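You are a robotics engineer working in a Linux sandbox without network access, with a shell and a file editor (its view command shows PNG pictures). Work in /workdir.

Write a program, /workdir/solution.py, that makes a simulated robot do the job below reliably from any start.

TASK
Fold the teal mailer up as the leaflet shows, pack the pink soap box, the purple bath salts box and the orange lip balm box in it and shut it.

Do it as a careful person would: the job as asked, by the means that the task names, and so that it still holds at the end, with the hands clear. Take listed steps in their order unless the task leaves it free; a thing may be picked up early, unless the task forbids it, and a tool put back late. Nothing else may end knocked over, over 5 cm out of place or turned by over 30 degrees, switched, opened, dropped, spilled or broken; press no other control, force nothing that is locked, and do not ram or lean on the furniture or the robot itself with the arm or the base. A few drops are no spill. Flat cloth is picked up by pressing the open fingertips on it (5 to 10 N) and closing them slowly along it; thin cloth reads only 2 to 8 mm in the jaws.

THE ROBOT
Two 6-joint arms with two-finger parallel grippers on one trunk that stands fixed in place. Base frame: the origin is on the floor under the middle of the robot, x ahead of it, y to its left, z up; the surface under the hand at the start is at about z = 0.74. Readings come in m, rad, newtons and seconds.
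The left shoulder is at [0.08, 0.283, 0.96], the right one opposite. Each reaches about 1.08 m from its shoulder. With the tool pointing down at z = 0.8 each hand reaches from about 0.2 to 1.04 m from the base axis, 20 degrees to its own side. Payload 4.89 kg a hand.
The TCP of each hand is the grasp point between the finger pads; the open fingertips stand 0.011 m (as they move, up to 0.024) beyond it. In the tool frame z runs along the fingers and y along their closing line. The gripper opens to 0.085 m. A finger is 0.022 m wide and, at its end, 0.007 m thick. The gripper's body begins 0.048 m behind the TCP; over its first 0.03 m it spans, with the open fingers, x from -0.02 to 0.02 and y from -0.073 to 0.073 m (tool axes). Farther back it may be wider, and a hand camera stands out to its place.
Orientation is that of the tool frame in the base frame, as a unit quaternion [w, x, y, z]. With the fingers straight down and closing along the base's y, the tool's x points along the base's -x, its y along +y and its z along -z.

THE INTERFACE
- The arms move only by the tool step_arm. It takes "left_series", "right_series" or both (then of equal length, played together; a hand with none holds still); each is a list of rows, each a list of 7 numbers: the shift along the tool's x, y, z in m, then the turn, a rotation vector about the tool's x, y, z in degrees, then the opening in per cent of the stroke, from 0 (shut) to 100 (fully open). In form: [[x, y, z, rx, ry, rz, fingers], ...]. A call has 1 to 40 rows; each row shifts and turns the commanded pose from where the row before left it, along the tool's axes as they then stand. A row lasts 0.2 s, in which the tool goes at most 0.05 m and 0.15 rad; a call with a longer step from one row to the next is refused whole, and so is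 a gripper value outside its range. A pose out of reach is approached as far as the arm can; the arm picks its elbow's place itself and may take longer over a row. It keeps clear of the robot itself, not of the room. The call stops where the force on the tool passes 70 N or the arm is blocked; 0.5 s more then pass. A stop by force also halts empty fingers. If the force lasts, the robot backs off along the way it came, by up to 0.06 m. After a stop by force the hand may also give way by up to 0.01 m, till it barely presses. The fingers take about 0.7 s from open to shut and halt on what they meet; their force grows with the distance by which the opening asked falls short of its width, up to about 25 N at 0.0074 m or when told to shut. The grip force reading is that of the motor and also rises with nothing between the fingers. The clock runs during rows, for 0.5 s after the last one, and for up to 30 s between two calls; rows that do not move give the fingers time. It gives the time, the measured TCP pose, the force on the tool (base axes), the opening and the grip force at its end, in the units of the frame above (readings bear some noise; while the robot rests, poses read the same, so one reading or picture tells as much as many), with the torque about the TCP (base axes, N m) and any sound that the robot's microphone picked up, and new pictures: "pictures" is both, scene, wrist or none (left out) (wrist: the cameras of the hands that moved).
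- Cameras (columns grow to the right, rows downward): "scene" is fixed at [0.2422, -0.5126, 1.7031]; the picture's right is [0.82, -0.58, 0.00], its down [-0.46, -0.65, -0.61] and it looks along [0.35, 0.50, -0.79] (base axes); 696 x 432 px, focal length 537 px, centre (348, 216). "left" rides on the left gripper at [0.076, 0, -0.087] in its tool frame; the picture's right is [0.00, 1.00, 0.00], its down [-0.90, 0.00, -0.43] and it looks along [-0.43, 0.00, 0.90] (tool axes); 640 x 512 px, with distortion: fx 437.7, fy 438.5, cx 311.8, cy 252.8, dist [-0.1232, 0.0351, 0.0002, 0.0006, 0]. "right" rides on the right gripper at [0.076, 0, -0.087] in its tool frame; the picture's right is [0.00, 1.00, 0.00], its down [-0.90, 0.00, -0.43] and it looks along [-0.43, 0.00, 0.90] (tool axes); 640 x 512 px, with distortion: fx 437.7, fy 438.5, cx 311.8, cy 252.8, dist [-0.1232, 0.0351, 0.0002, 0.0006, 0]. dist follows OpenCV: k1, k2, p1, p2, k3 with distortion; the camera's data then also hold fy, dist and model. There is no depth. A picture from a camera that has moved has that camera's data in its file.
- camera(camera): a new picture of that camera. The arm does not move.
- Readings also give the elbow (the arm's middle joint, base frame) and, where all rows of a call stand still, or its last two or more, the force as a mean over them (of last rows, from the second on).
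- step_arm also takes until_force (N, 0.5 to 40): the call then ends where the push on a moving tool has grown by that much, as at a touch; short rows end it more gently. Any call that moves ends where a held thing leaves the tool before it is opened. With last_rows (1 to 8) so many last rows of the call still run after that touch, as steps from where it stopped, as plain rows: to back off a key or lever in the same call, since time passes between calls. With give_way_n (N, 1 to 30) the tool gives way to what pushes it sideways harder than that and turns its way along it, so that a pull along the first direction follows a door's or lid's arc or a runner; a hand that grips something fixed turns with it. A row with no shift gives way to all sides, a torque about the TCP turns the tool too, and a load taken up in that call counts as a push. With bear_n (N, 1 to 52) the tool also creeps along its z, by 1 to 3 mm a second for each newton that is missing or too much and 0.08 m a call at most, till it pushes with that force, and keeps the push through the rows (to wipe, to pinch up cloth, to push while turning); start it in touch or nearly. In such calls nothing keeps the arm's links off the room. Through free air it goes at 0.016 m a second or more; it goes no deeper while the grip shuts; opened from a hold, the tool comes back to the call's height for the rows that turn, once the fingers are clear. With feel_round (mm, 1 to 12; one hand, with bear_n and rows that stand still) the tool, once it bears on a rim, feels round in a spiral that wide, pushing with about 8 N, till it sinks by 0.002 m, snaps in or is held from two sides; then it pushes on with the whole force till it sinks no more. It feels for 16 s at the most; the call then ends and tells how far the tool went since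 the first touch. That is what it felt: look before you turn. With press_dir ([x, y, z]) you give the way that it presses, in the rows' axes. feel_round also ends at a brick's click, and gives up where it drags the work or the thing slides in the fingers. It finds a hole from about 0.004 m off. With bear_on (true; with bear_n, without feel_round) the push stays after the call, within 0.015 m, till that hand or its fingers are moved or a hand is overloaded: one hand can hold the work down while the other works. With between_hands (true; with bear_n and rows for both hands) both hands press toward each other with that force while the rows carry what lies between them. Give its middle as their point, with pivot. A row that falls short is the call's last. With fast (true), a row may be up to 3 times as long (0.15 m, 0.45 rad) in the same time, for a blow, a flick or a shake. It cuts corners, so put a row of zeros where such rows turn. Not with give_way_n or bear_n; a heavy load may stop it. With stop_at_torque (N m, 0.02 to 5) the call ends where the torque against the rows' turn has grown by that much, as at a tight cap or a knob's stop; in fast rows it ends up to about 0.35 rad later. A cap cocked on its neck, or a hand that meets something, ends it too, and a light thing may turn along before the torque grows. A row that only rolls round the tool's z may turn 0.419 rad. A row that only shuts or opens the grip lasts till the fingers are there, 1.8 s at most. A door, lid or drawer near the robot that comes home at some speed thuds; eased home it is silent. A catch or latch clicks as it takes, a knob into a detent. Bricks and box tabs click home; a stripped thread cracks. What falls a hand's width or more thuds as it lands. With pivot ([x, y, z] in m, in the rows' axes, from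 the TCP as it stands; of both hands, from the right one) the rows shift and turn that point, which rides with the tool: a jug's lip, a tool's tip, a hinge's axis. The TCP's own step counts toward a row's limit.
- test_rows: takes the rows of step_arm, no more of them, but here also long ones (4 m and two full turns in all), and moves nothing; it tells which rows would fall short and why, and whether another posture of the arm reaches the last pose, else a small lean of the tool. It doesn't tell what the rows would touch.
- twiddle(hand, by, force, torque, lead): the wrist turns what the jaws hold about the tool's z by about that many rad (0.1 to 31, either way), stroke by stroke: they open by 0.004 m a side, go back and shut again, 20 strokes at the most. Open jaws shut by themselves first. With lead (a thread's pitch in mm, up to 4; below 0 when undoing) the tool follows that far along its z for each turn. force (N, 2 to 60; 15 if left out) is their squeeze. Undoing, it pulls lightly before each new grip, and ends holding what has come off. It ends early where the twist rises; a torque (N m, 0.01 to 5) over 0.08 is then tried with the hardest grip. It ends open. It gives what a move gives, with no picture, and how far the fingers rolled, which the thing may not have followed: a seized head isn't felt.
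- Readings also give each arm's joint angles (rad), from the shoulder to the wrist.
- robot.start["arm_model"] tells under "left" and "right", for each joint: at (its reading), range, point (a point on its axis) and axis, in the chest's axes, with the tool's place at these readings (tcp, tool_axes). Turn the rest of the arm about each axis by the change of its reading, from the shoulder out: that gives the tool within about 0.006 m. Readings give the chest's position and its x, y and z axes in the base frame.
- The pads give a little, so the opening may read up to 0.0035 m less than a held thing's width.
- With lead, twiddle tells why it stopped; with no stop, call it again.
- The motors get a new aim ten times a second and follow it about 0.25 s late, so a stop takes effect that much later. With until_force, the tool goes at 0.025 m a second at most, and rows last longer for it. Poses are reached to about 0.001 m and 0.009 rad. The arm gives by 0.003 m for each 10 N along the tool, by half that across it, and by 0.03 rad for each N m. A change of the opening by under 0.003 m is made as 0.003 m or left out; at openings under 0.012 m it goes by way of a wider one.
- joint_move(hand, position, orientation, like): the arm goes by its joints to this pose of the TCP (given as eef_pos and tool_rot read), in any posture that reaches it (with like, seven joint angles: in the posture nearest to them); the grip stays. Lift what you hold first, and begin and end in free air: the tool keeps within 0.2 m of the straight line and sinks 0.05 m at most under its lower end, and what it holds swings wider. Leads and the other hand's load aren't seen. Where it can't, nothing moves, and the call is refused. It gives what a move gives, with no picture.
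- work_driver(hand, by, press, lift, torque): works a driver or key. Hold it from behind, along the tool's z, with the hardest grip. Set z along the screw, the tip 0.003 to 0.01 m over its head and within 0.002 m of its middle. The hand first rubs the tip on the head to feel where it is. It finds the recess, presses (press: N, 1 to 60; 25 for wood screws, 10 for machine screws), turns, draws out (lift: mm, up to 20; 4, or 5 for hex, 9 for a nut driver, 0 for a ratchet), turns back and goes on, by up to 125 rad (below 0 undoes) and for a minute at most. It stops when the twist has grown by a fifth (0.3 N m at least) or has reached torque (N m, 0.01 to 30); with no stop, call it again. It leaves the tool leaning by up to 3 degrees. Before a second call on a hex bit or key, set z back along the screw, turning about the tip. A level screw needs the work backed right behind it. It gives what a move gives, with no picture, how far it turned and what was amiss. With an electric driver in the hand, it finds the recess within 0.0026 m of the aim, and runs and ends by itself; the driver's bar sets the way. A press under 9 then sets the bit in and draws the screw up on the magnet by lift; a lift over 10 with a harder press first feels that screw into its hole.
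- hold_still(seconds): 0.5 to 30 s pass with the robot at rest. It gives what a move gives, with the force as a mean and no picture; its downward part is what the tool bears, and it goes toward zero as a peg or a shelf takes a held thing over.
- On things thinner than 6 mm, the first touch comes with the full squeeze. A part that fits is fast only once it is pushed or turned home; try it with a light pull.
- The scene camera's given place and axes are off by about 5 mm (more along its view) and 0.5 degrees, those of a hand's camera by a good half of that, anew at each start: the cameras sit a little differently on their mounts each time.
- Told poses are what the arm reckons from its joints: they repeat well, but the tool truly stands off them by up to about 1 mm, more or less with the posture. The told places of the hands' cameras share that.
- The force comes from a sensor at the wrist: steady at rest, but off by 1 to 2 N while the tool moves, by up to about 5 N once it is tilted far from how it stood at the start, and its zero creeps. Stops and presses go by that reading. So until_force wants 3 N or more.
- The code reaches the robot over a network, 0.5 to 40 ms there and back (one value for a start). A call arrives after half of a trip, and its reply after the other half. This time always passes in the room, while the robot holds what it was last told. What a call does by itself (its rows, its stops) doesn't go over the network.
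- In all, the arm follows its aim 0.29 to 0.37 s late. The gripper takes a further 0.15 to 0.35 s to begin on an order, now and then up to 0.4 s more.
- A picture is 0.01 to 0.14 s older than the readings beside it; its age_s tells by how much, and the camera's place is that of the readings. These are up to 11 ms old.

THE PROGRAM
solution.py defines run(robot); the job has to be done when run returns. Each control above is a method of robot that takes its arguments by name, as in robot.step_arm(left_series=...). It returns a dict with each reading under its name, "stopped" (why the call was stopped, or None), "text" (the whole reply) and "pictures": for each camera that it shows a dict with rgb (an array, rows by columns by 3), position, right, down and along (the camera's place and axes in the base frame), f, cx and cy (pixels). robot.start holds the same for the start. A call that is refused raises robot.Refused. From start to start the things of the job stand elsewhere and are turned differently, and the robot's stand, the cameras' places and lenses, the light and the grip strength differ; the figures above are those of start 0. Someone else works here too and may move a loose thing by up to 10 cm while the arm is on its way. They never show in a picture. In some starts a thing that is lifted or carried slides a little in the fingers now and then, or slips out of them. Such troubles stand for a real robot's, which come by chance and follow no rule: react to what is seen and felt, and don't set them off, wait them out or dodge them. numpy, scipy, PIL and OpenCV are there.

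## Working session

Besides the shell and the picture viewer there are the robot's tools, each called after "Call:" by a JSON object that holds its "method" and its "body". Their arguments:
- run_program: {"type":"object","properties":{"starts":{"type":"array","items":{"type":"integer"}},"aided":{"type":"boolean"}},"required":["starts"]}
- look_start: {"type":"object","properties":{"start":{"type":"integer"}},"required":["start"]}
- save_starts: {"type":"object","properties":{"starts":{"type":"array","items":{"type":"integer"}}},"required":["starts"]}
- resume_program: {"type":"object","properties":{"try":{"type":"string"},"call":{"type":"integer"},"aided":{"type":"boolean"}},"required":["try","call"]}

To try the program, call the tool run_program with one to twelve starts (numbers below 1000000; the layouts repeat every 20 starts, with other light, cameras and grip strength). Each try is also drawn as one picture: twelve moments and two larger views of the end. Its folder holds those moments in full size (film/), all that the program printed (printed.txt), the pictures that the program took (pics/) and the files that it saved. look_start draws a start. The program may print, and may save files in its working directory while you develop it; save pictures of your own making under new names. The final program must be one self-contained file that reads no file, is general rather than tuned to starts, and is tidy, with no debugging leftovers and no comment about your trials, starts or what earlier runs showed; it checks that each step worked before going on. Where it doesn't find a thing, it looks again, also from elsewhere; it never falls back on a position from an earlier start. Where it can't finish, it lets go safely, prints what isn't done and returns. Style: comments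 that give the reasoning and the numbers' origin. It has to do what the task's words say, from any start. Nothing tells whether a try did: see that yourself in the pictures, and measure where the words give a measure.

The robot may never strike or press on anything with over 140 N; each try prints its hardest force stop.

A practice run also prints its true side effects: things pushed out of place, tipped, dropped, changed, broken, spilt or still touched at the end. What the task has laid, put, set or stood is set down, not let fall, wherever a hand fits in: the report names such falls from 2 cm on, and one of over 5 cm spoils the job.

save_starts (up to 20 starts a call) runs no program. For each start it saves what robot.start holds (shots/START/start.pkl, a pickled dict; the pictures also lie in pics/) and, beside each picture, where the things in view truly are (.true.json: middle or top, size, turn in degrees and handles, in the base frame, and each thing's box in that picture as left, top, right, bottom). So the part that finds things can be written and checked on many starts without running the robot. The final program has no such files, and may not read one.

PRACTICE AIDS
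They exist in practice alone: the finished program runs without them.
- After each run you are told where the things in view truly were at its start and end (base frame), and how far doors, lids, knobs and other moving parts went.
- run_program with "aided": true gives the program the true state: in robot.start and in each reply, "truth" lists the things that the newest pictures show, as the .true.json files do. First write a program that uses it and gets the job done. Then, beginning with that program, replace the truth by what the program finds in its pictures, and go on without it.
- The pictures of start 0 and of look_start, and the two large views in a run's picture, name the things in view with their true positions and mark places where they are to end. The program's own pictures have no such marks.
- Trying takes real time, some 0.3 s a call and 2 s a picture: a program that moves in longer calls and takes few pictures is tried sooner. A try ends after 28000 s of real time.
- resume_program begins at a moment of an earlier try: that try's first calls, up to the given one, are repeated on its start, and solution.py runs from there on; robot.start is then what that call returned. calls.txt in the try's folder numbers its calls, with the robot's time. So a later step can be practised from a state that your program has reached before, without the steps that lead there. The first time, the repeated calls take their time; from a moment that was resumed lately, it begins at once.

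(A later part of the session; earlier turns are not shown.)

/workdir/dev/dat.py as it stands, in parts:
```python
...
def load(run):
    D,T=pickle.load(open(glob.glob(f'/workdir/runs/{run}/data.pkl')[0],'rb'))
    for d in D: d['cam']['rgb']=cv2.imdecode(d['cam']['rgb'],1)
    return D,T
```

```bash
cd /workdir && for r in 026 029 032 035 040 041 043 046 051; do echo "### $r"; cut -c1-170 runs/${r}_start19/log.txt; done; ls runs/051_start19 runs/053_start3
```

```text
### 026
[5] hold: 43s R(-0.1 19.6 6.7) F(1.2 0.8 33.0) | M(0 0 1) y-0 
[8] edge: 49s L(-21.7 -126.6 -0.2) F(-1.4 -10.9 5.4) | M(0 0 1) y-0 
shift [ 0.2541  0.1255 -0.245 ]
[9] lift: 52s L(-22.0 -115.4 36.0) F(-1.0 -7.5 -0.6) | M(0 0 1) y-0 F=33
[10] rel: 54s L(-22.2 -139.4 26.8) F(-0.3 0.2 0.3) | M(0 0 1) y-0 F=11
[11] push: 60s L(-22.2 -47.4 57.3) F(1.8 -4.6 -0.4) w25.2 R(-0.1 19.8 6.6) F(1.2 0.4 35.5) | M(0 0 1) y-0 F=88
[13] push: 68s L(-22.4 -11.5 42.9) F(-1.0 -5.4 6.4) w25.2 R(-0.1 19.8 6.6) F(1.8 0.4 35.2) | M(0 0 1) y-0 F=138 LFe=-6 RFe=-6
[14] rel: 71s L(-22.2 -60.0 52.4) F(0.3 -0.3 0.8) w41.1 | M(0 0 1) y-0 F=79
OFF 16 right 16 ['head pan, tilt: [0.192, 0.915]']
[16] done: 75s L(-21.8 -78.2 101.9) F(0.8 -0.5 0.8) w41.1 R(-0.3 44.4 66.4) F(0.4 -0.7 0.1) | M(0 0 1) y-0 F=79
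[20] hold: 87s R(-0.5 161.1 6.1) F(2.0 -2.1 34.4) | M(0 0 2) y-0 
[24] edge: 94s L(-0.5 294.8 0.3) F(2.0 12.7 0.1) | M(0 0 2) y-0 F=79
shift [-0.4789 -0.5757  0.255 ]
[25] lift: 98s L(-0.0 280.2 36.9) F(-0.3 0.3 -0.1) | M(0 0 2) y-0 F=79 tuck=11
[26] rel: 99s L(-0.3 308.1 26.8) F(-0.0 -0.4 0.6) | M(0 0 2) y-0 F=79 tuck=11
OFF 27 right 19 ['head pan, tilt: [0.192, 0.915]']
[32] hold: 107s R(0.6 20.0 2.3) F(0.2 -0.8 35.8) | M(0 0 1) y-0 F=79 tuck=11
[33] under: 108s L(-0.5 260.9 12.4) F(-2.5 4.7 -1.0) w50.7 | M(0 0 1) y-0 F=79 tuck=12
[34] lift: 114s L(0.1 124.8 194.9) F(-1.8 1.9 -1.2) w50.4 | M(0 0 1) y-0 F=79 B=51 lid=14 tuck=18
[35] lift: 116s L(-0.1 212.4 123.4) F(-0.8 0.2 -0.6) w50.4 | M(0 0 1) y-0 F=79 B=28 lid=5 tuck=15
OFF 36 right 17 ['head pan, tilt: [0.192, 0.915]']
[41] hold: 126s R(179.4 0.4 6.0) F(-0.1 0.3 36.1) | M(-0 -6 2) y-0 F=79 B=28 lid=4 tuck=15
[43] push: 140s L(0.8 -148.8 107.0) F(-0.3 -0.2 1.0) w50.4 R(179.6 6.4 6.0) F(0.2 -0.0 35.7) | M(0 0 2) y-0 F=79 lid=15 tuck=16 RBe=-3
[44] rel: 144s L(0.3 101.5 203.1) F(-0.2 -0.3 -0.5) w50.4 R(179.6 6.3 6.0) F(0.1 -1.1 37.5) | M(0 0 2) y-0 F=79 B=77 lid=4 tuck=14
OFF 46 right 14 ['head pan, tilt: [0.192, 0.915]']
[46] done: 147s L(-0.2 101.5 262.9) F(-0.5 0.1 -0.6) w50.4 R(200.8 6.6 68.8) F(0.7 -0.1 -0.4) | M(1 -0 2) y-0 F=79 B=77 lid=4 tuck=14
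[53] hold: 158s R(33.8 -5.4 3.9) F(-1.3 -4.7 34.0) w33.3 | M(0 0 1) y0 F=79 B=77 lid=4
STOP 54 stopped in row 14 (left hand): the arm was blocked; the commanded pose is now the measured one []
### 029
[3] ear: 201s L(-65.0 -34.6 36.4) F(-0.7 -0.1 0.5) | M(0 0 1) y-0 F=74 B=70 lid=3 LFe=145 LBe=78
[4] ear: 202s L(-156.7 -23.0 97.5) F(0.1 -1.1 -0.8) | M(0 0 1) y-0 F=72 B=70 LFe=82 LBe=78
OFF 5 right 14 ['head pan, tilt: [0.192, 0.915]']
[12] hold: 214s L(-37.6 -0.6 5.5) F(1.1 -3.9 34.7) w26.1 | M(0 0 1) y0 F=72 B=70 lid=3 LFe=82 LBe=78
[14] ear: 225s R(65.9 32.5 36.8) F(1.4 -0.7 -0.5) | M(0 0 1) y-0 F=72 B=73 lid=3 LFe=82 LBe=78 RBe=138
[15] ear: 228s R(156.4 24.3 97.9) F(0.5 -0.7 -0.9) | M(0 0 1) y-0 F=72 B=70 LFe=82 LBe=78 RBe=78
[17] ear: 237s R(65.1 -36.0 37.6) F(1.4 0.5 0.2) | M(0 0 1) y-0 F=73 B=70 lid=3 LFe=82 RFe=145 LBe=78 RBe=78
[18] ear: 238s R(156.8 -23.2 97.7) F(0.2 -0.4 -0.3) | M(0 0 1) y-0 F=72 B=70 LFe=82 RFe=82 LBe=78 RBe=78
[21] edge: 246s R(235.0 -1.5 -0.2) F(3.3 -0.5 4.6) | M(0 0 1) y-0 F=72 B=70 lid=3 LFe=82 RFe=82 LBe=78
shift [ 1.0201 -1.1873 -0.245 ]
[22] lift: 250s R(189.5 -1.1 64.1) F(0.1 0.7 -0.8) | M(0 0 1) y-0 F=72 B=70 LFe=82 RFe=82 LBe=78 RBe=78
[23] rel: 252s R(224.7 -1.1 54.6) F(-0.5 -0.3 0.3) | M(0 0 1) y-0 F=72 B=70 lid=3 LFe=82 LBe=78 RBe=78
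[24] raise: 256s R(188.7 0.1 78.8) F(1.5 -0.2 -0.6) | M(0 0 1) y-0 F=72 B=70 LFe=82 RFe=82 LBe=78 RBe=78
[25] raise: 260s R(96.5 0.8 112.1) F(1.5 -0.6 -0.3) | M(0 0 1) y-0 F=72 B=70 lid=3 LFe=82 RFe=82 LBe=78 RBe=78
[26] roll: 262s R(90.6 0.5 102.6) F(1.0 -0.0 0.1) w30.0 | M(0 0 1) y-0 F=72 B=70 LFe=82 RFe=82 LBe=78 RBe=78
[27] roll: 264s R(80.5 0.4 82.2) F(1.8 -0.3 0.8) w51.6 | M(0 0 1) y-0 F=72 B=70 LFe=82 RFe=82 LBe=78 RBe=78
[28] roll: 266s R(72.5 0.3 60.0) F(0.3 -0.6 -0.3) w57.6 | M(-1 0 1) y-0 F=72 B=70 LFe=82 RFe=82 LBe=78 RBe=78
[29] roll: 268s R(71.7 -0.3 42.7) F(0.6 0.1 0.1) w53.7 | M(-1 1 1) y-0 F=72 B=70 LFe=82 RFe=82 LBe=78 RBe=78
[30] roll: 270s R(77.9 -0.3 31.5) F(0.6 1.7 0.2) w38.4 | M(-1 1 1) y-0 F=72 B=70 LFe=82 RFe=81 LBe=78 RBe=78
[31] roll: 272s R(88.8 1.2 26.7) F(2.8 1.8 8.9) w18.0 | M(-1 1 1) y-0 F=76 B=71 LFe=82 RFe=80 LBe=78 RBe=76
[33] pinch: 275s R(89.6 1.2 28.2) F(1.6 2.6 14.3) | M(-1 1 1) y-0 F=75 B=70 LFe=82 RFe=88 LBe=78 RBe=86
 34.6
[34] open: 277s R(89.8 0.8 29.9) F(0.9 0.2 0.0) w30.0 | M(-1 1 1) y-0 F=73 B=69 LFe=82 RFe=81 LBe=78 RBe=78
[35] up: 278s R(90.0 1.0 112.9) F(-0.1 0.6 -1.7) w30.0 | M(-1 1 1) y-0 F=73 B=69 lid=3 LFe=82 RFe=81 LBe=78 RBe=78
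### 032
[6] edge: 249s R(233.0 1.1 -0.1) F(9.1 0.7 5.3) | M(0 0 1) y-0 F=72 B=70 lid=3 LFe=82 RFe=82 LBe=78
shift [-1.0998  0.9936 -0.    ]
[7] lift: 250s R(230.7 1.0 16.2) F(5.9 2.3 0.0) | M(-1 0 1) y-0 Rt=7 Ri=7 RBe=78
shift [-0.6345  0.8761 -0.    ]
[8] lift: 252s R(221.1 0.9 38.2) F(5.8 1.4 1.0) | M(-1 0 1) y-0 Rt=16 Ri=18
shift [ 0.1594  0.732  -0.    ]
[9] lift: 254s R(206.4 1.0 53.3) F(3.3 1.2 0.4) | M(-1 0 1) y-0 Ri=37
[10] rel: 256s R(243.4 -0.0 5.4) F(0.1 0.4 -0.4) | M(-1 0 1) y-0 Rt=2 Ri=12
[11] raise: 260s R(188.0 -0.4 77.3) F(1.1 -0.5 -0.5) | M(-1 0 1) y-0 
[12] raise: 264s R(96.8 -0.6 111.0) F(1.2 -0.5 0.2) | M(-1 0 1) y-0 
[13] roll: 266s R(90.4 -0.3 101.6) F(0.7 -0.5 0.1) w30.0 | M(-1 0 1) y-0 
[14] roll: 268s R(80.3 -0.3 81.9) F(1.1 -0.3 0.2) w51.6 | M(-1 0 1) y-0 
[15] roll: 270s R(71.2 -0.3 59.3) F(0.7 -0.3 0.4) w57.6 | M(-1 1 1) y-0 
[16] roll: 273s R(70.3 0.0 42.1) F(0.6 -0.6 -0.2) w53.7 | M(-1 1 1) y-0 
[17] roll: 274s R(76.5 0.1 30.8) F(0.4 1.7 1.0) w38.4 | M(-1 1 1) y-0 
[18] roll: 276s R(87.6 1.4 26.4) F(3.8 3.4 11.5) w18.3 | M(-1 1 1) y-0 F=76 RFe=80 RBe=76
[21] pinch: 279s R(89.1 2.0 27.0) F(1.5 4.0 12.7) | M(-1 1 1) y-0 RFe=88 RBe=85
 34.6
[22] open: 282s R(89.7 0.7 29.8) F(-0.1 0.1 -0.4) w30.0 | M(-1 1 1) y-0 F=73 B=68 RFe=80 RBe=78
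[23] up: 283s R(89.1 -0.5 112.0) F(0.1 0.3 -0.7) w30.0 | M(-1 1 1) y-0 
### 035
[2] raise: 263s R(97.1 0.0 108.6) F(2.7 -0.6 0.9) | M(-3 1 1) y-0 F=72 B=70 Ro=60 Rt=17 Ri=48 LFe=82 RFe=82 LBe=78 RBe=78
[3] roll: 267s R(77.7 0.7 76.0) F(1.2 0.7 1.5) w55.5 | M(-3 1 1) y-0 Ro=82 Ri=63 RFe=86 RBe=86
[4] roll: 269s R(70.1 0.4 47.7) F(0.9 -0.8 2.4) w55.5 | M(-3 1 1) y-0 Ro=88 Ri=93 RFe=89 RBe=89
[5] roll: 271s R(72.6 0.4 36.2) F(-5.3 0.2 1.9) w44.7 | M(-3 1 1) y-0 Ro=90 Rt=11 Ri=121
[7] free: 273s L(-67.4 -5.5 108.8) F(-0.4 -0.8 -0.7) w27.3 R(74.1 0.6 35.7) F(-0.5 0.0 2.0) w44.4 | M(-1 1 1) y-0 lid=3 tuck=13 Rt=15 Ri=117
[9] on ears: 276s L(-97.6 2.0 62.1) F(-1.6 0.8 11.6) w57.6 | M(0 0 1) y-0 F=78
[10] closing: 295s L(-97.5 -0.7 50.2) F(-2.1 -1.4 12.2) w20.4 | M(0 0 1) y-0 F=91 B=91 lid=-4 Ro=86
[11] held: 296s L(-97.1 -0.1 48.5) F(-0.3 -1.6 22.7) w20.7 | M(0 0 1) y-0 
[11] both: 296s L(-97.1 -0.1 48.5) F(-0.3 -1.6 22.7) w20.7 R(75.3 -0.6 35.4) F(-0.3 0.7 0.6) w44.4 | M(0 0 1) y-0 
left-the-tool 12 stopped in row 4 (right hand): the held 
[13] roll: 299s R(79.7 0.6 29.5) F(-1.4 0.5 3.2) w31.2 | M(0 0 1) y-0 lid=-6 Ro=90 Rt=12 Ri=137
[14] roll: 300s R(84.6 0.1 25.1) F(-6.7 3.1 3.4) w20.4 | M(0 0 1) y-0 Rt=28 Ri=134 RFe=90 RBe=90
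[17] pinch: 303s R(90.6 0.1 22.3) F(2.1 2.1 0.3) w9.3 | M(0 0 2) y-0 Rt=55 Ri=124
40.4
[18] down: 304s R(90.5 0.1 22.1) F(2.7 -1.4 14.7) w9.3 | M(0 0 1) y-0 Rt=57 Ri=122
[19] open: 307s R(90.4 -0.3 22.9) F(-0.9 -0.2 -0.1) w30.0 | M(0 0 2) y-0 Rt=47 Ri=118
[21] up: 309s L(-97.4 -2.4 88.6) F(0.1 -0.9 -0.2) w19.2 R(90.7 -0.5 106.6) F(0.6 -0.1 -0.6) w30.0 | M(1 -0 1) y-0 F=80 B=76 lid=-1 Ro=52 Rt=26 Ri=79 RFe=82 RBe=78
### 040
left-the-tool 2 stopped in row 1 (left hand): the held t
[3] away: 330s L(-29.5 -4.0 90.1) F(0.0 -1.6 -1.4) w39.9 R(90.4 10.3 14.5) F(8.2 -1.0 49.9) w9.6 | M(0 0 1) y-0 F=91 B=87 lid=-5 Ro=90 Rt=70 Ri=110 LFe=77 RFe=90 LBe=75
[4] down: 333s R(89.8 10.2 12.3) F(7.6 0.2 52.8) w9.6 | M(0 0 2) y1 Rt=88 Ri=93 heard: click, click
['heard: click, click']
[5] down: 336s R(89.6 10.2 12.0) F(7.5 0.1 53.3) w9.6 | M(-0 -1 2) y1 Rt=90 Ri=90
[]
[6] down: 339s R(89.5 10.1 11.8) F(5.0 0.2 50.7) w9.6 | M(-0 -1 2) y1 Rt=92 Ri=89
[]
[8] more: 340s R(89.5 10.1 11.8) F(5.4 -0.1 55.3) w9.6 | M(-0 -1 2) y1 RBe=90
[]
[9] more: 341s R(89.2 10.1 11.7) F(6.1 -0.1 60.2) w9.6 | M(-0 -1 2) y1 Rt=94 Ri=87
[]
[10] more: 342s R(89.2 10.1 11.6) F(6.3 -0.3 65.1) w9.6 | M(-0 -1 2) y1 
[]
{'name': 'teal mailer right inner wall', 'centre': [0.461, -0.012, 0.774], 'handles': [[0.461, -0.012, 0.75]], 'moves': 'turns', 'axis': [-1.0, -0.08, 0.0], 'pivot': [0.4
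{'name': 'teal mailer right wall top', 'centre': [0.461, -0.015, 0.806], 'moves': 'turns', 'axis': [-1.0, -0.08, 0.0], 'pivot': [0.462, -0.019, 0.806], 'now': 94.4, 'shut
{'name': 'teal mailer right outer wall', 'centre': [0.462, -0.019, 0.774], 'moves': 'turns', 'axis': [-1.0, -0.08, 0.0], 'pivot': [0.462, -0.019, 0.741], 'now': 90.0, 'sh
### 041
OFF 2 right 17 ['head pan, tilt: [0.192, 0.915]']
[2] less: 334s R(88.9 8.0 12.2) F(0.5 0.8 12.1) w9.6 | M(-1 -2 2) y1 F=91 B=87 lid=-5 tuck=13 Ro=90 Rt=88 Ri=92 LFe=77 RFe=90 LBe=75 RBe=90
[3] open: 336s R(88.9 7.4 13.2) F(0.2 0.4 1.6) w30.3 | M(-1 -3 1) y1 
[5] free: 337s R(90.1 -22.1 78.8) F(0.0 0.3 -1.3) w30.3 | M(-1 -3 1) y1 
[11] hold: 352s R(29.9 -0.9 5.6) F(-0.3 -1.8 35.2) w25.2 | M(1 1 1) y0 F=88
[15] edge: 360s L(-234.2 0.7 0.1) F(-7.5 -1.2 6.2) | M(0 0 1) y-0 
shift [-0.355   0.6924  0.    ]
[16] lift: 362s L(-232.1 0.7 15.8) F(-5.9 -0.4 0.0) | M(0 0 1) y-0 Lt=7 Li=7
shift [-0.9168  0.706  -0.    ]
[17] lift: 364s L(-222.7 0.7 38.1) F(-5.5 -0.6 1.4) | M(0 0 1) y-0 Lt=19 Li=15
shift [-1.78    0.7716 -0.    ]
[18] lift: 366s L(-207.9 0.8 54.1) F(-3.1 -0.2 1.1) | M(0 0 1) y-0 Lt=30 Li=24
[19] rel: 368s L(-244.1 -0.3 5.1) F(0.4 -0.3 0.5) | M(0 0 1) y-0 Lt=9 Li=6
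[20] raise: 375s L(-97.6 0.3 108.1) F(-1.5 -1.0 0.7) | M(4 -0 1) y-0 Lo=72 Lt=24 Li=17 Rt=87 LFe=87 LBe=87
[21] roll: 380s L(-70.9 0.7 47.3) F(-0.3 -0.2 1.6) w57.9 | M(4 -0 1) y-0 Lo=90 Lt=83 Li=21 LFe=90 LBe=90
[22] roll: 382s L(-77.2 0.9 32.2) F(1.0 -0.8 2.9) w38.4 | M(4 -0 1) y-0 Lt=98 Li=44
STOP 23 stopped in row 5 (right hand): the force on the tool passed its limit at 70 N (the readings are from after the stop); the commanded pose is now the measured one [
### 043
[1] start: 391s L(-84.5 -1.5 23.8) F(7.5 -2.2 5.4) w21.3 R(28.5 -3.1 5.4) F(6.5 -3.2 33.5) w25.5 | M(0 0 1) y0 F=87 B=87 lid=-5 Lo=89 Lt=90 Li=75 Ro=90 Rt=87 Ri=93 LFe=89
[2] close: 392s L(-84.8 -1.5 23.7) F(9.2 -5.1 7.7) w20.7 R(28.3 -2.9 5.4) F(6.0 -2.6 33.1) w25.5 | M(0 0 1) y0 Li=77
[3] close: 394s L(-86.9 -1.0 24.2) F(9.3 -3.7 8.3) w18.0 R(28.2 -2.8 5.5) F(4.6 -2.3 32.8) w25.2 | M(0 0 1) y0 Lt=80 Li=89
[4] pinch: 395s L(-91.0 -1.0 24.5) F(2.9 -6.0 11.4) w9.3 R(28.0 -2.9 5.5) F(4.5 -0.9 34.9) w25.5 | M(-1 0 1) y0 Lt=72 Li=109
[6] lean: 398s L(-91.5 10.4 22.6) F(0.7 -0.9 1.4) w15.3 R(28.0 -2.9 5.5) F(4.7 -1.4 35.4) w25.5 | M(-1 0 1) y0 Lt=79 Li=100
[7] pinch: 400s L(-90.8 10.0 21.6) F(0.9 -4.1 1.4) w9.6 R(28.0 -2.9 5.5) F(5.5 -1.0 35.6) w25.5 | M(-1 0 1) y0  heard: click, click
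[8] down: 402s L(-90.8 9.4 11.5) F(0.7 -4.9 47.3) w9.3 | M(-1 0 1) y0 Lt=95 Li=86
[9] down: 405s L(-90.8 9.1 11.1) F(1.2 -5.9 51.0) w9.3 | M(-1 0 1) y0 
[10] down: 408s L(-90.8 9.0 10.9) F(2.2 -5.7 49.0) w9.3 | M(-1 0 1) y0 
[11] down: 410s L(-90.8 9.0 10.8) F(1.9 -5.2 49.4) w9.3 | M(-1 0 1) y0 
OFF 12 left 16 ['head pan, tilt: [0.192, 0.915]']
[13] open: 413s L(-91.0 8.8 12.4) F(0.8 0.2 4.4) w29.7 | M(-1 0 1) y0 
OFF 15 right 15 ['head pan, tilt: [0.192, 0.915]']
[16] end: 416s L(-91.0 -10.0 80.0) F(0.7 -1.4 1.0) w29.7 R(46.1 -5.7 67.6) F(0.4 -0.3 -0.5) w25.2 | M(4 -5 1) y1 F=89
### 046
[5] grip: 425s R(165.3 174.0 6.2) F(-0.4 -0.4 1.2) w45.6 | M(0 0 1) y0 B=89 lid=-5 Lo=90 Lt=94 Ro=90 Rt=86 Ri=93 LFe=90 RFe=90
[7] carry: 430s R(44.1 2.1 29.2) F(-0.2 0.6 -0.2) w45.6 | M(0 0 1) y0 F=89 Li=86
[8] set: 432s R(44.2 2.0 16.6) F(0.0 0.4 -0.9) w45.6 | M(0 0 1) y0 
[9] open: 433s R(43.4 2.0 18.9) F(0.2 0.1 -0.4) w57.3 | M(0 0 1) y0 
[45.3807  1.2634 12.    ] 90.0
[13] grip: 441s R(251.4 176.4 6.0) F(0.5 0.3 -0.3) w29.7 | M(0 0 1) y0 
[15] carry: 447s R(-53.8 1.1 26.9) F(0.9 0.1 0.2) w29.7 | M(0 0 1) y0 
[16] set: 448s R(-54.1 1.3 13.4) F(0.9 -0.3 0.5) w29.7 | M(0 0 1) y0 
[17] open: 450s R(-53.6 1.3 14.7) F(0.9 -0.2 0.5) w41.1 | M(0 0 1) y0 
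[-56.1113   1.8755  12.    ] 90.0
[21] grip: 461s L(-353.7 247.7 9.9) F(-0.0 -0.4 0.4) w45.9 | M(0 0 1) y0 tuck=13
[23] carry: 467s L(-9.5 -0.1 25.3) F(0.3 -0.5 -0.2) w45.9 | M(0 0 1) y0 
[24] set: 469s L(-8.5 2.3 15.2) F(-2.1 -3.1 8.2) w45.9 | M(0 0 1) y0 
[25] open: 470s L(-8.6 2.0 16.5) F(-0.0 -0.4 0.4) w50.4 | M(0 0 1) y0 
[-7.8516  1.8307 13.    ] 89.0
[29] end: 475s L(-219.7 -38.9 120.8) F(0.3 -0.4 0.0) w50.4 R(0.8 -29.9 169.2) F(0.9 -0.2 0.0) | M(0 0 1) y0 
pink soap box [-7.8516  1.8307 13.    ] 89.0
purple bath salts box [47.4742  2.0488 12.    ] 90.0
orange lip balm box [-56.1113   1.8755  12.    ] 90.0
### 051
[1] start: 475s L(-219.5 -39.5 120.8) F(0.5 -0.2 -0.3) w50.4 R(0.7 -30.0 169.2) F(0.6 -0.5 -0.2) | M(0 0 1) y0 F=89 B=89 lid=-5 tuck=13 Lo=90 Lt=94 Rt=86 Ri=93 LFe=90
[3] pinch: 481s L(-35.7 -56.8 46.7) F(-6.1 -5.8 -0.4) w2.7 | M(-1 0 2) y0 Li=86 RFe=90
[5] wing: 490s R(117.3 38.5 118.0) F(2.9 2.2 0.9) | M(2 -2 3) y-1 t1 F=91 B=91 lid=8 Ro=90 Rw=23
[6] wing: 492s R(86.3 20.5 119.8) F(4.6 0.1 -0.2) | M(-0 -1 3) y-0 t1 lid=4 Rw=104
[7] wing: 496s R(46.8 38.5 117.9) F(0.6 -1.8 0.1) | M(1 -0 2) y-0 F=90 lid=-4 Rw=160
[9] rel: 505s R(198.2 -29.5 148.5) F(1.4 -0.4 0.2) | M(1 -1 2) y-0 B=89 lid=-1
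[14] pinch: 513s R(35.3 -56.7 47.3) F(0.5 0.4 0.6) w2.7 | M(2 -0 1) y0 Rw=92
[16] wing: 520s L(-118.4 34.8 118.2) F(-3.2 1.1 -1.9) | M(-0 -1 3) y-0 t1 F=91 lid=7 Lw=32
[17] wing: 522s L(-85.8 17.0 119.0) F(-2.6 -0.6 -0.1) | M(1 -0 2) y-0 lid=2 Lw=102
[18] wing: 526s L(-47.2 34.8 118.2) F(-0.2 -2.2 0.4) | M(0 0 2) y-0 lid=-3 Lw=156
[20] rel: 534s L(-200.0 -30.3 150.2) F(-0.7 -1.1 -1.5) | M(0 0 2) y-0 lid=-1
[22] above: 539s L(-20.3 50.6 238.8) F(-0.3 -0.7 0.6) | M(0 0 2) y0 
[23] on: 540s L(-20.6 50.9 233.3) F(-0.9 -1.3 8.6) | M(0 0 2) y0 tuck=16
[24] flap: 542s L(-20.0 21.2 224.7) F(-1.8 -2.4 9.6) | M(0 0 2) y0 lid=2 tuck=34 Lw=89
[25] flap: 545s L(-19.9 6.0 190.9) F(0.4 -2.2 3.6) | M(0 0 2) y0 lid=-1 tuck=79
[26] flap: 547s L(-19.9 11.8 161.3) F(1.2 -2.8 3.4) | M(0 0 2) y0 F=90 lid=-3 tuck=110
[28] rel: 549s L(-20.9 14.3 253.2) F(-0.2 -0.2 -0.2) | M(0 0 2) y0 lid=-1 tuck=55
[31] free: 552s L(-20.6 14.2 254.0) F(0.2 -0.2 0.5) R(110.2 -35.4 91.1) F(1.1 -1.2 0.5) w24.0 | M(0 0 1) y0 Rw=85
[33] hold: 554s R(98.8 -29.8 64.5) F(2.0 -1.0 18.7) w24.0 | M(0 0 1) y0 
[34] straddle: 560s L(-10.4 43.2 166.6) F(0.3 -1.0 3.2) w33.9 R(98.8 -29.7 64.4) F(1.4 -1.8 20.9) w24.3 | M(0 0 1) y0 tuck=108
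[35] close: 563s L(-10.2 6.1 144.7) F(-0.3 -1.0 5.3) w35.7 R(98.8 -29.7 64.4) F(1.4 -2.0 20.6) w24.3 | M(0 0 1) y0 B=91 lid=21 tuck=116
[36] close: 564s L(-10.1 -9.6 125.2) F(-0.2 -2.1 6.0) w36.0 R(98.9 -29.7 64.4) F(1.4 -1.9 20.3) w24.3 | M(0 0 1) y0 lid=36 tuck=119 Rw=87
[37] close: 566s L(-10.0 -21.0 103.2) F(0.7 -4.0 6.3) w36.3 R(98.9 -29.7 64.4) F(1.3 -1.6 20.1) w24.3 | M(0 0 1) y0 lid=53 tuck=121
[38] close: 568s L(-10.0 -24.1 90.3) F(1.1 -2.8 3.2) w38.7 R(98.9 -29.6 64.3) F(1.4 -2.1 20.2) w24.3 | M(0 0 1) y0 lid=61
[40] open: 569s L(-10.4 -49.8 79.6) F(1.6 1.5 3.0) w70.8 | M(-0 -1 1) y0 lid=67 tuck=105
[41] press: 571s L(-10.4 -56.3 70.8) F(0.3 -0.7 2.8) w70.8 | M(-0 -1 1) y0 lid=77 tuck=100
[42] press: 573s L(-10.1 -58.9 63.7) F(0.1 -0.9 3.2) w70.8 | M(-0 -1 1) y0 lid=85 tuck=95 Rw=89
[43] press: 574s L(-10.5 -58.6 57.6) F(0.4 -0.5 3.3) w70.8 | M(-0 -1 1) y0 lid=89 tuck=90
[44] dwell: 579s L(-10.5 -58.6 57.5) F(0.5 -0.2 3.4) w70.8 | M(-0 -1 1) y0 
[45] up: 581s L(-10.5 -59.5 127.0) F(0.5 -0.9 0.6) w70.5 | M(-0 -1 1) y0 
[48] end: 593s L(-10.4 -59.1 127.0) F(0.5 -1.2 0.7) w70.5 | M(-0 -1 1) y0 
{'F': 89.3, 'B': 91.2, 'lid': 89.1, 'tuck': 90.5, 'Lo': 89.6, 'Lt': 93.5, 'Rt': 86.4, 'Ri': 93.0, 'LFe': 89.5, 'Lw': 89.0, 'Rw': 89.0, 'Li': 85.8, 'RFe': 89.5, 'Ro': 89.6
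runs/051_start19:
calls.txt
film
film.png
log.txt
pics
printed.txt
solution.py

runs/053_start3:
calls.txt
data.pkl
film
film.png
log.txt
pics
printed.txt
solution.py
```

```bash
cd /workdir && awk '/^def scoop/,/^def dwell/' runs/026_start19/solution.py | tail -11; grep -n "scoop(b,L" runs/026_start19/solution.py | cut -c1-140; python3 - <<'E'
import json,glob
for n in range(20):
    T={}
    for f in glob.glob(f'shots/{n}/pics/*.true.json'):
        for t in json.load(open(f))['things']: T[t['name']]=t
    g=lambda k:(lambda t:'%4d %4d %4d'%(t['centre'][0]*1000,t['centre'][1]*1000,t.get('yaw',0)))(T[k]) if k in T else '      -       '
    sh=[k for k in T if 'shirt' in k]; lf=[k for k in T if 'leaflet' in k]
    print('%2d'%n,' | '.join(g(k) for k in ['teal mailer','pink soap box','purple bath salts box','orange lip balm box']+(sh[:1] or ['x'])+(lf[:1] or ['x'])))
print([ (k,T[k].get('size')) for k in T if 'mailer' not in k])
E
```

```text
def scoop(b,h,f,top,F=12,shrink=0,da=3):
    w=-10; R=f.R(0); pd=[float(x) for x in -R.T@f.o]; p=f.at(0,0,0,w,-5)[0]
    b.path({h:[(p+Z*40,R,0),(p+Z*14,),(p+Z*7,),(p+Z*3,)]},step=30); b.bear(h,3,6)
    b.path({h:[(None,)]*8},bear_n=F,press_dir=pd); b.say('edge',h)
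    d=b.tip(h,True)-f.at(0,0,0,w)[0]; log('shift',d)
    b.path({h:[(p,R,0) for p,R,_ in f.seq([(0,0,0,w,0),(top,0,0,w,shrink)],da,d)]},bear_n=F,press_dir=pd); b.say('lift',h)
    b.path({h:[(b.tip(h,True)+f.o*(f.r*(1-cosd(top))+shrink+14)-Z*10,)]},step=8); b.say('rel',h)
    return d
def dwell(b,t): b.last=b.r.hold_still(seconds=t); b.n+=1; b.note(b.last)
233:    f=Flap((-22,-56.5),(0,-1),65,-180); d=scoop(b,L,f,36)
242:    f=Flap((0,231),(0,1),59,-180); d=scoop(b,L,f,40)
 0  478  180  -87 |  616  372   18 |  638  -33 -104 |  736   -9  108 |       -        |       -       
 1  543  227  -89 |  663  489 -115 |  595  -53 -119 |  777  -31  -44 |       -        |       -       
 2  511  193  -93 |  622  479  167 |  717   -6  -40 |  665  -91    6 |       -        |       -       
 3  340  201 -105 |  621  366   83 |  471  -51  -75 |  519 -158   89 |       -        |       -       
 4  497  249  132 |  653  419 -169 |  654   25  -32 |  664 -162   -3 |       -        |       -       
 5  351  200  -85 |  664  373   19 |  500  -55   -2 |  580 -154  -36 |       -        |  743 -278  -88
 6  742  197 -100 |  940  460 -129 |  854   -9 -127 |  828 -174  -39 |  703 -353  -89 |       -       
 7  408  163  -93 |  625  359  -13 |  574  -62 -116 |  615 -217  144 |       -        |  872 -272  -89
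 8  425  250  -84 |  710  412 -160 |  546   -4 -172 |  536 -238 -149 |       -        |  747 -256  -95
 9  740  166 -111 |  866  461  -21 |  755  -46  -83 |  831 -187  -31 |  703 -403  -89 |       -       
10  539  219   18 |  668  481  -36 |  565    0   11 |  629 -125 -159 |       -        |       -       
11  749  305  155 |  692  566   11 |  827   17  -91 |  907   98   73 |       -        |       -       
12  585  232  -50 |  465  511  115 |  585  -50   -5 |  755  -80   17 |       -        |  825 -340  -88
13  474  183 -103 |  697  415  135 |  586  -45 -114 |  676  -28   -9 |       -        |       -       
14  664  241  -94 |  861  505  135 |  735  -48  -83 |  953  -42   18 |       -        |       -       
15  543  241  -95 |  728  456  -64 |  633   11  167 |  578  -81 -137 |       -        |       -       
16  613  222  -75 |  568  524   49 |  680  -52 -103 |  721 -190  -61 |       -        |       -       
17  456  188 -108 |  636  432  154 |  538  -17  -21 |  594 -199   92 |       -        |  758 -274  -92
18  503  179  -77 |  905  371  104 |  707  -56  -78 |  762 -204  127 |  603 -403  -89 |  940 -279  -90
19  442  231  -87 |  660  445   78 |  641   35  -85 |  652 -165  -42 |       -        |  877 -288  -89
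[('pink soap box', [0.07, 0.046, 0.02]), ('purple bath salts box', [0.07, 0.046, 0.018]), ('orange lip balm box', [0.066, 0.03, 0.018])]
```

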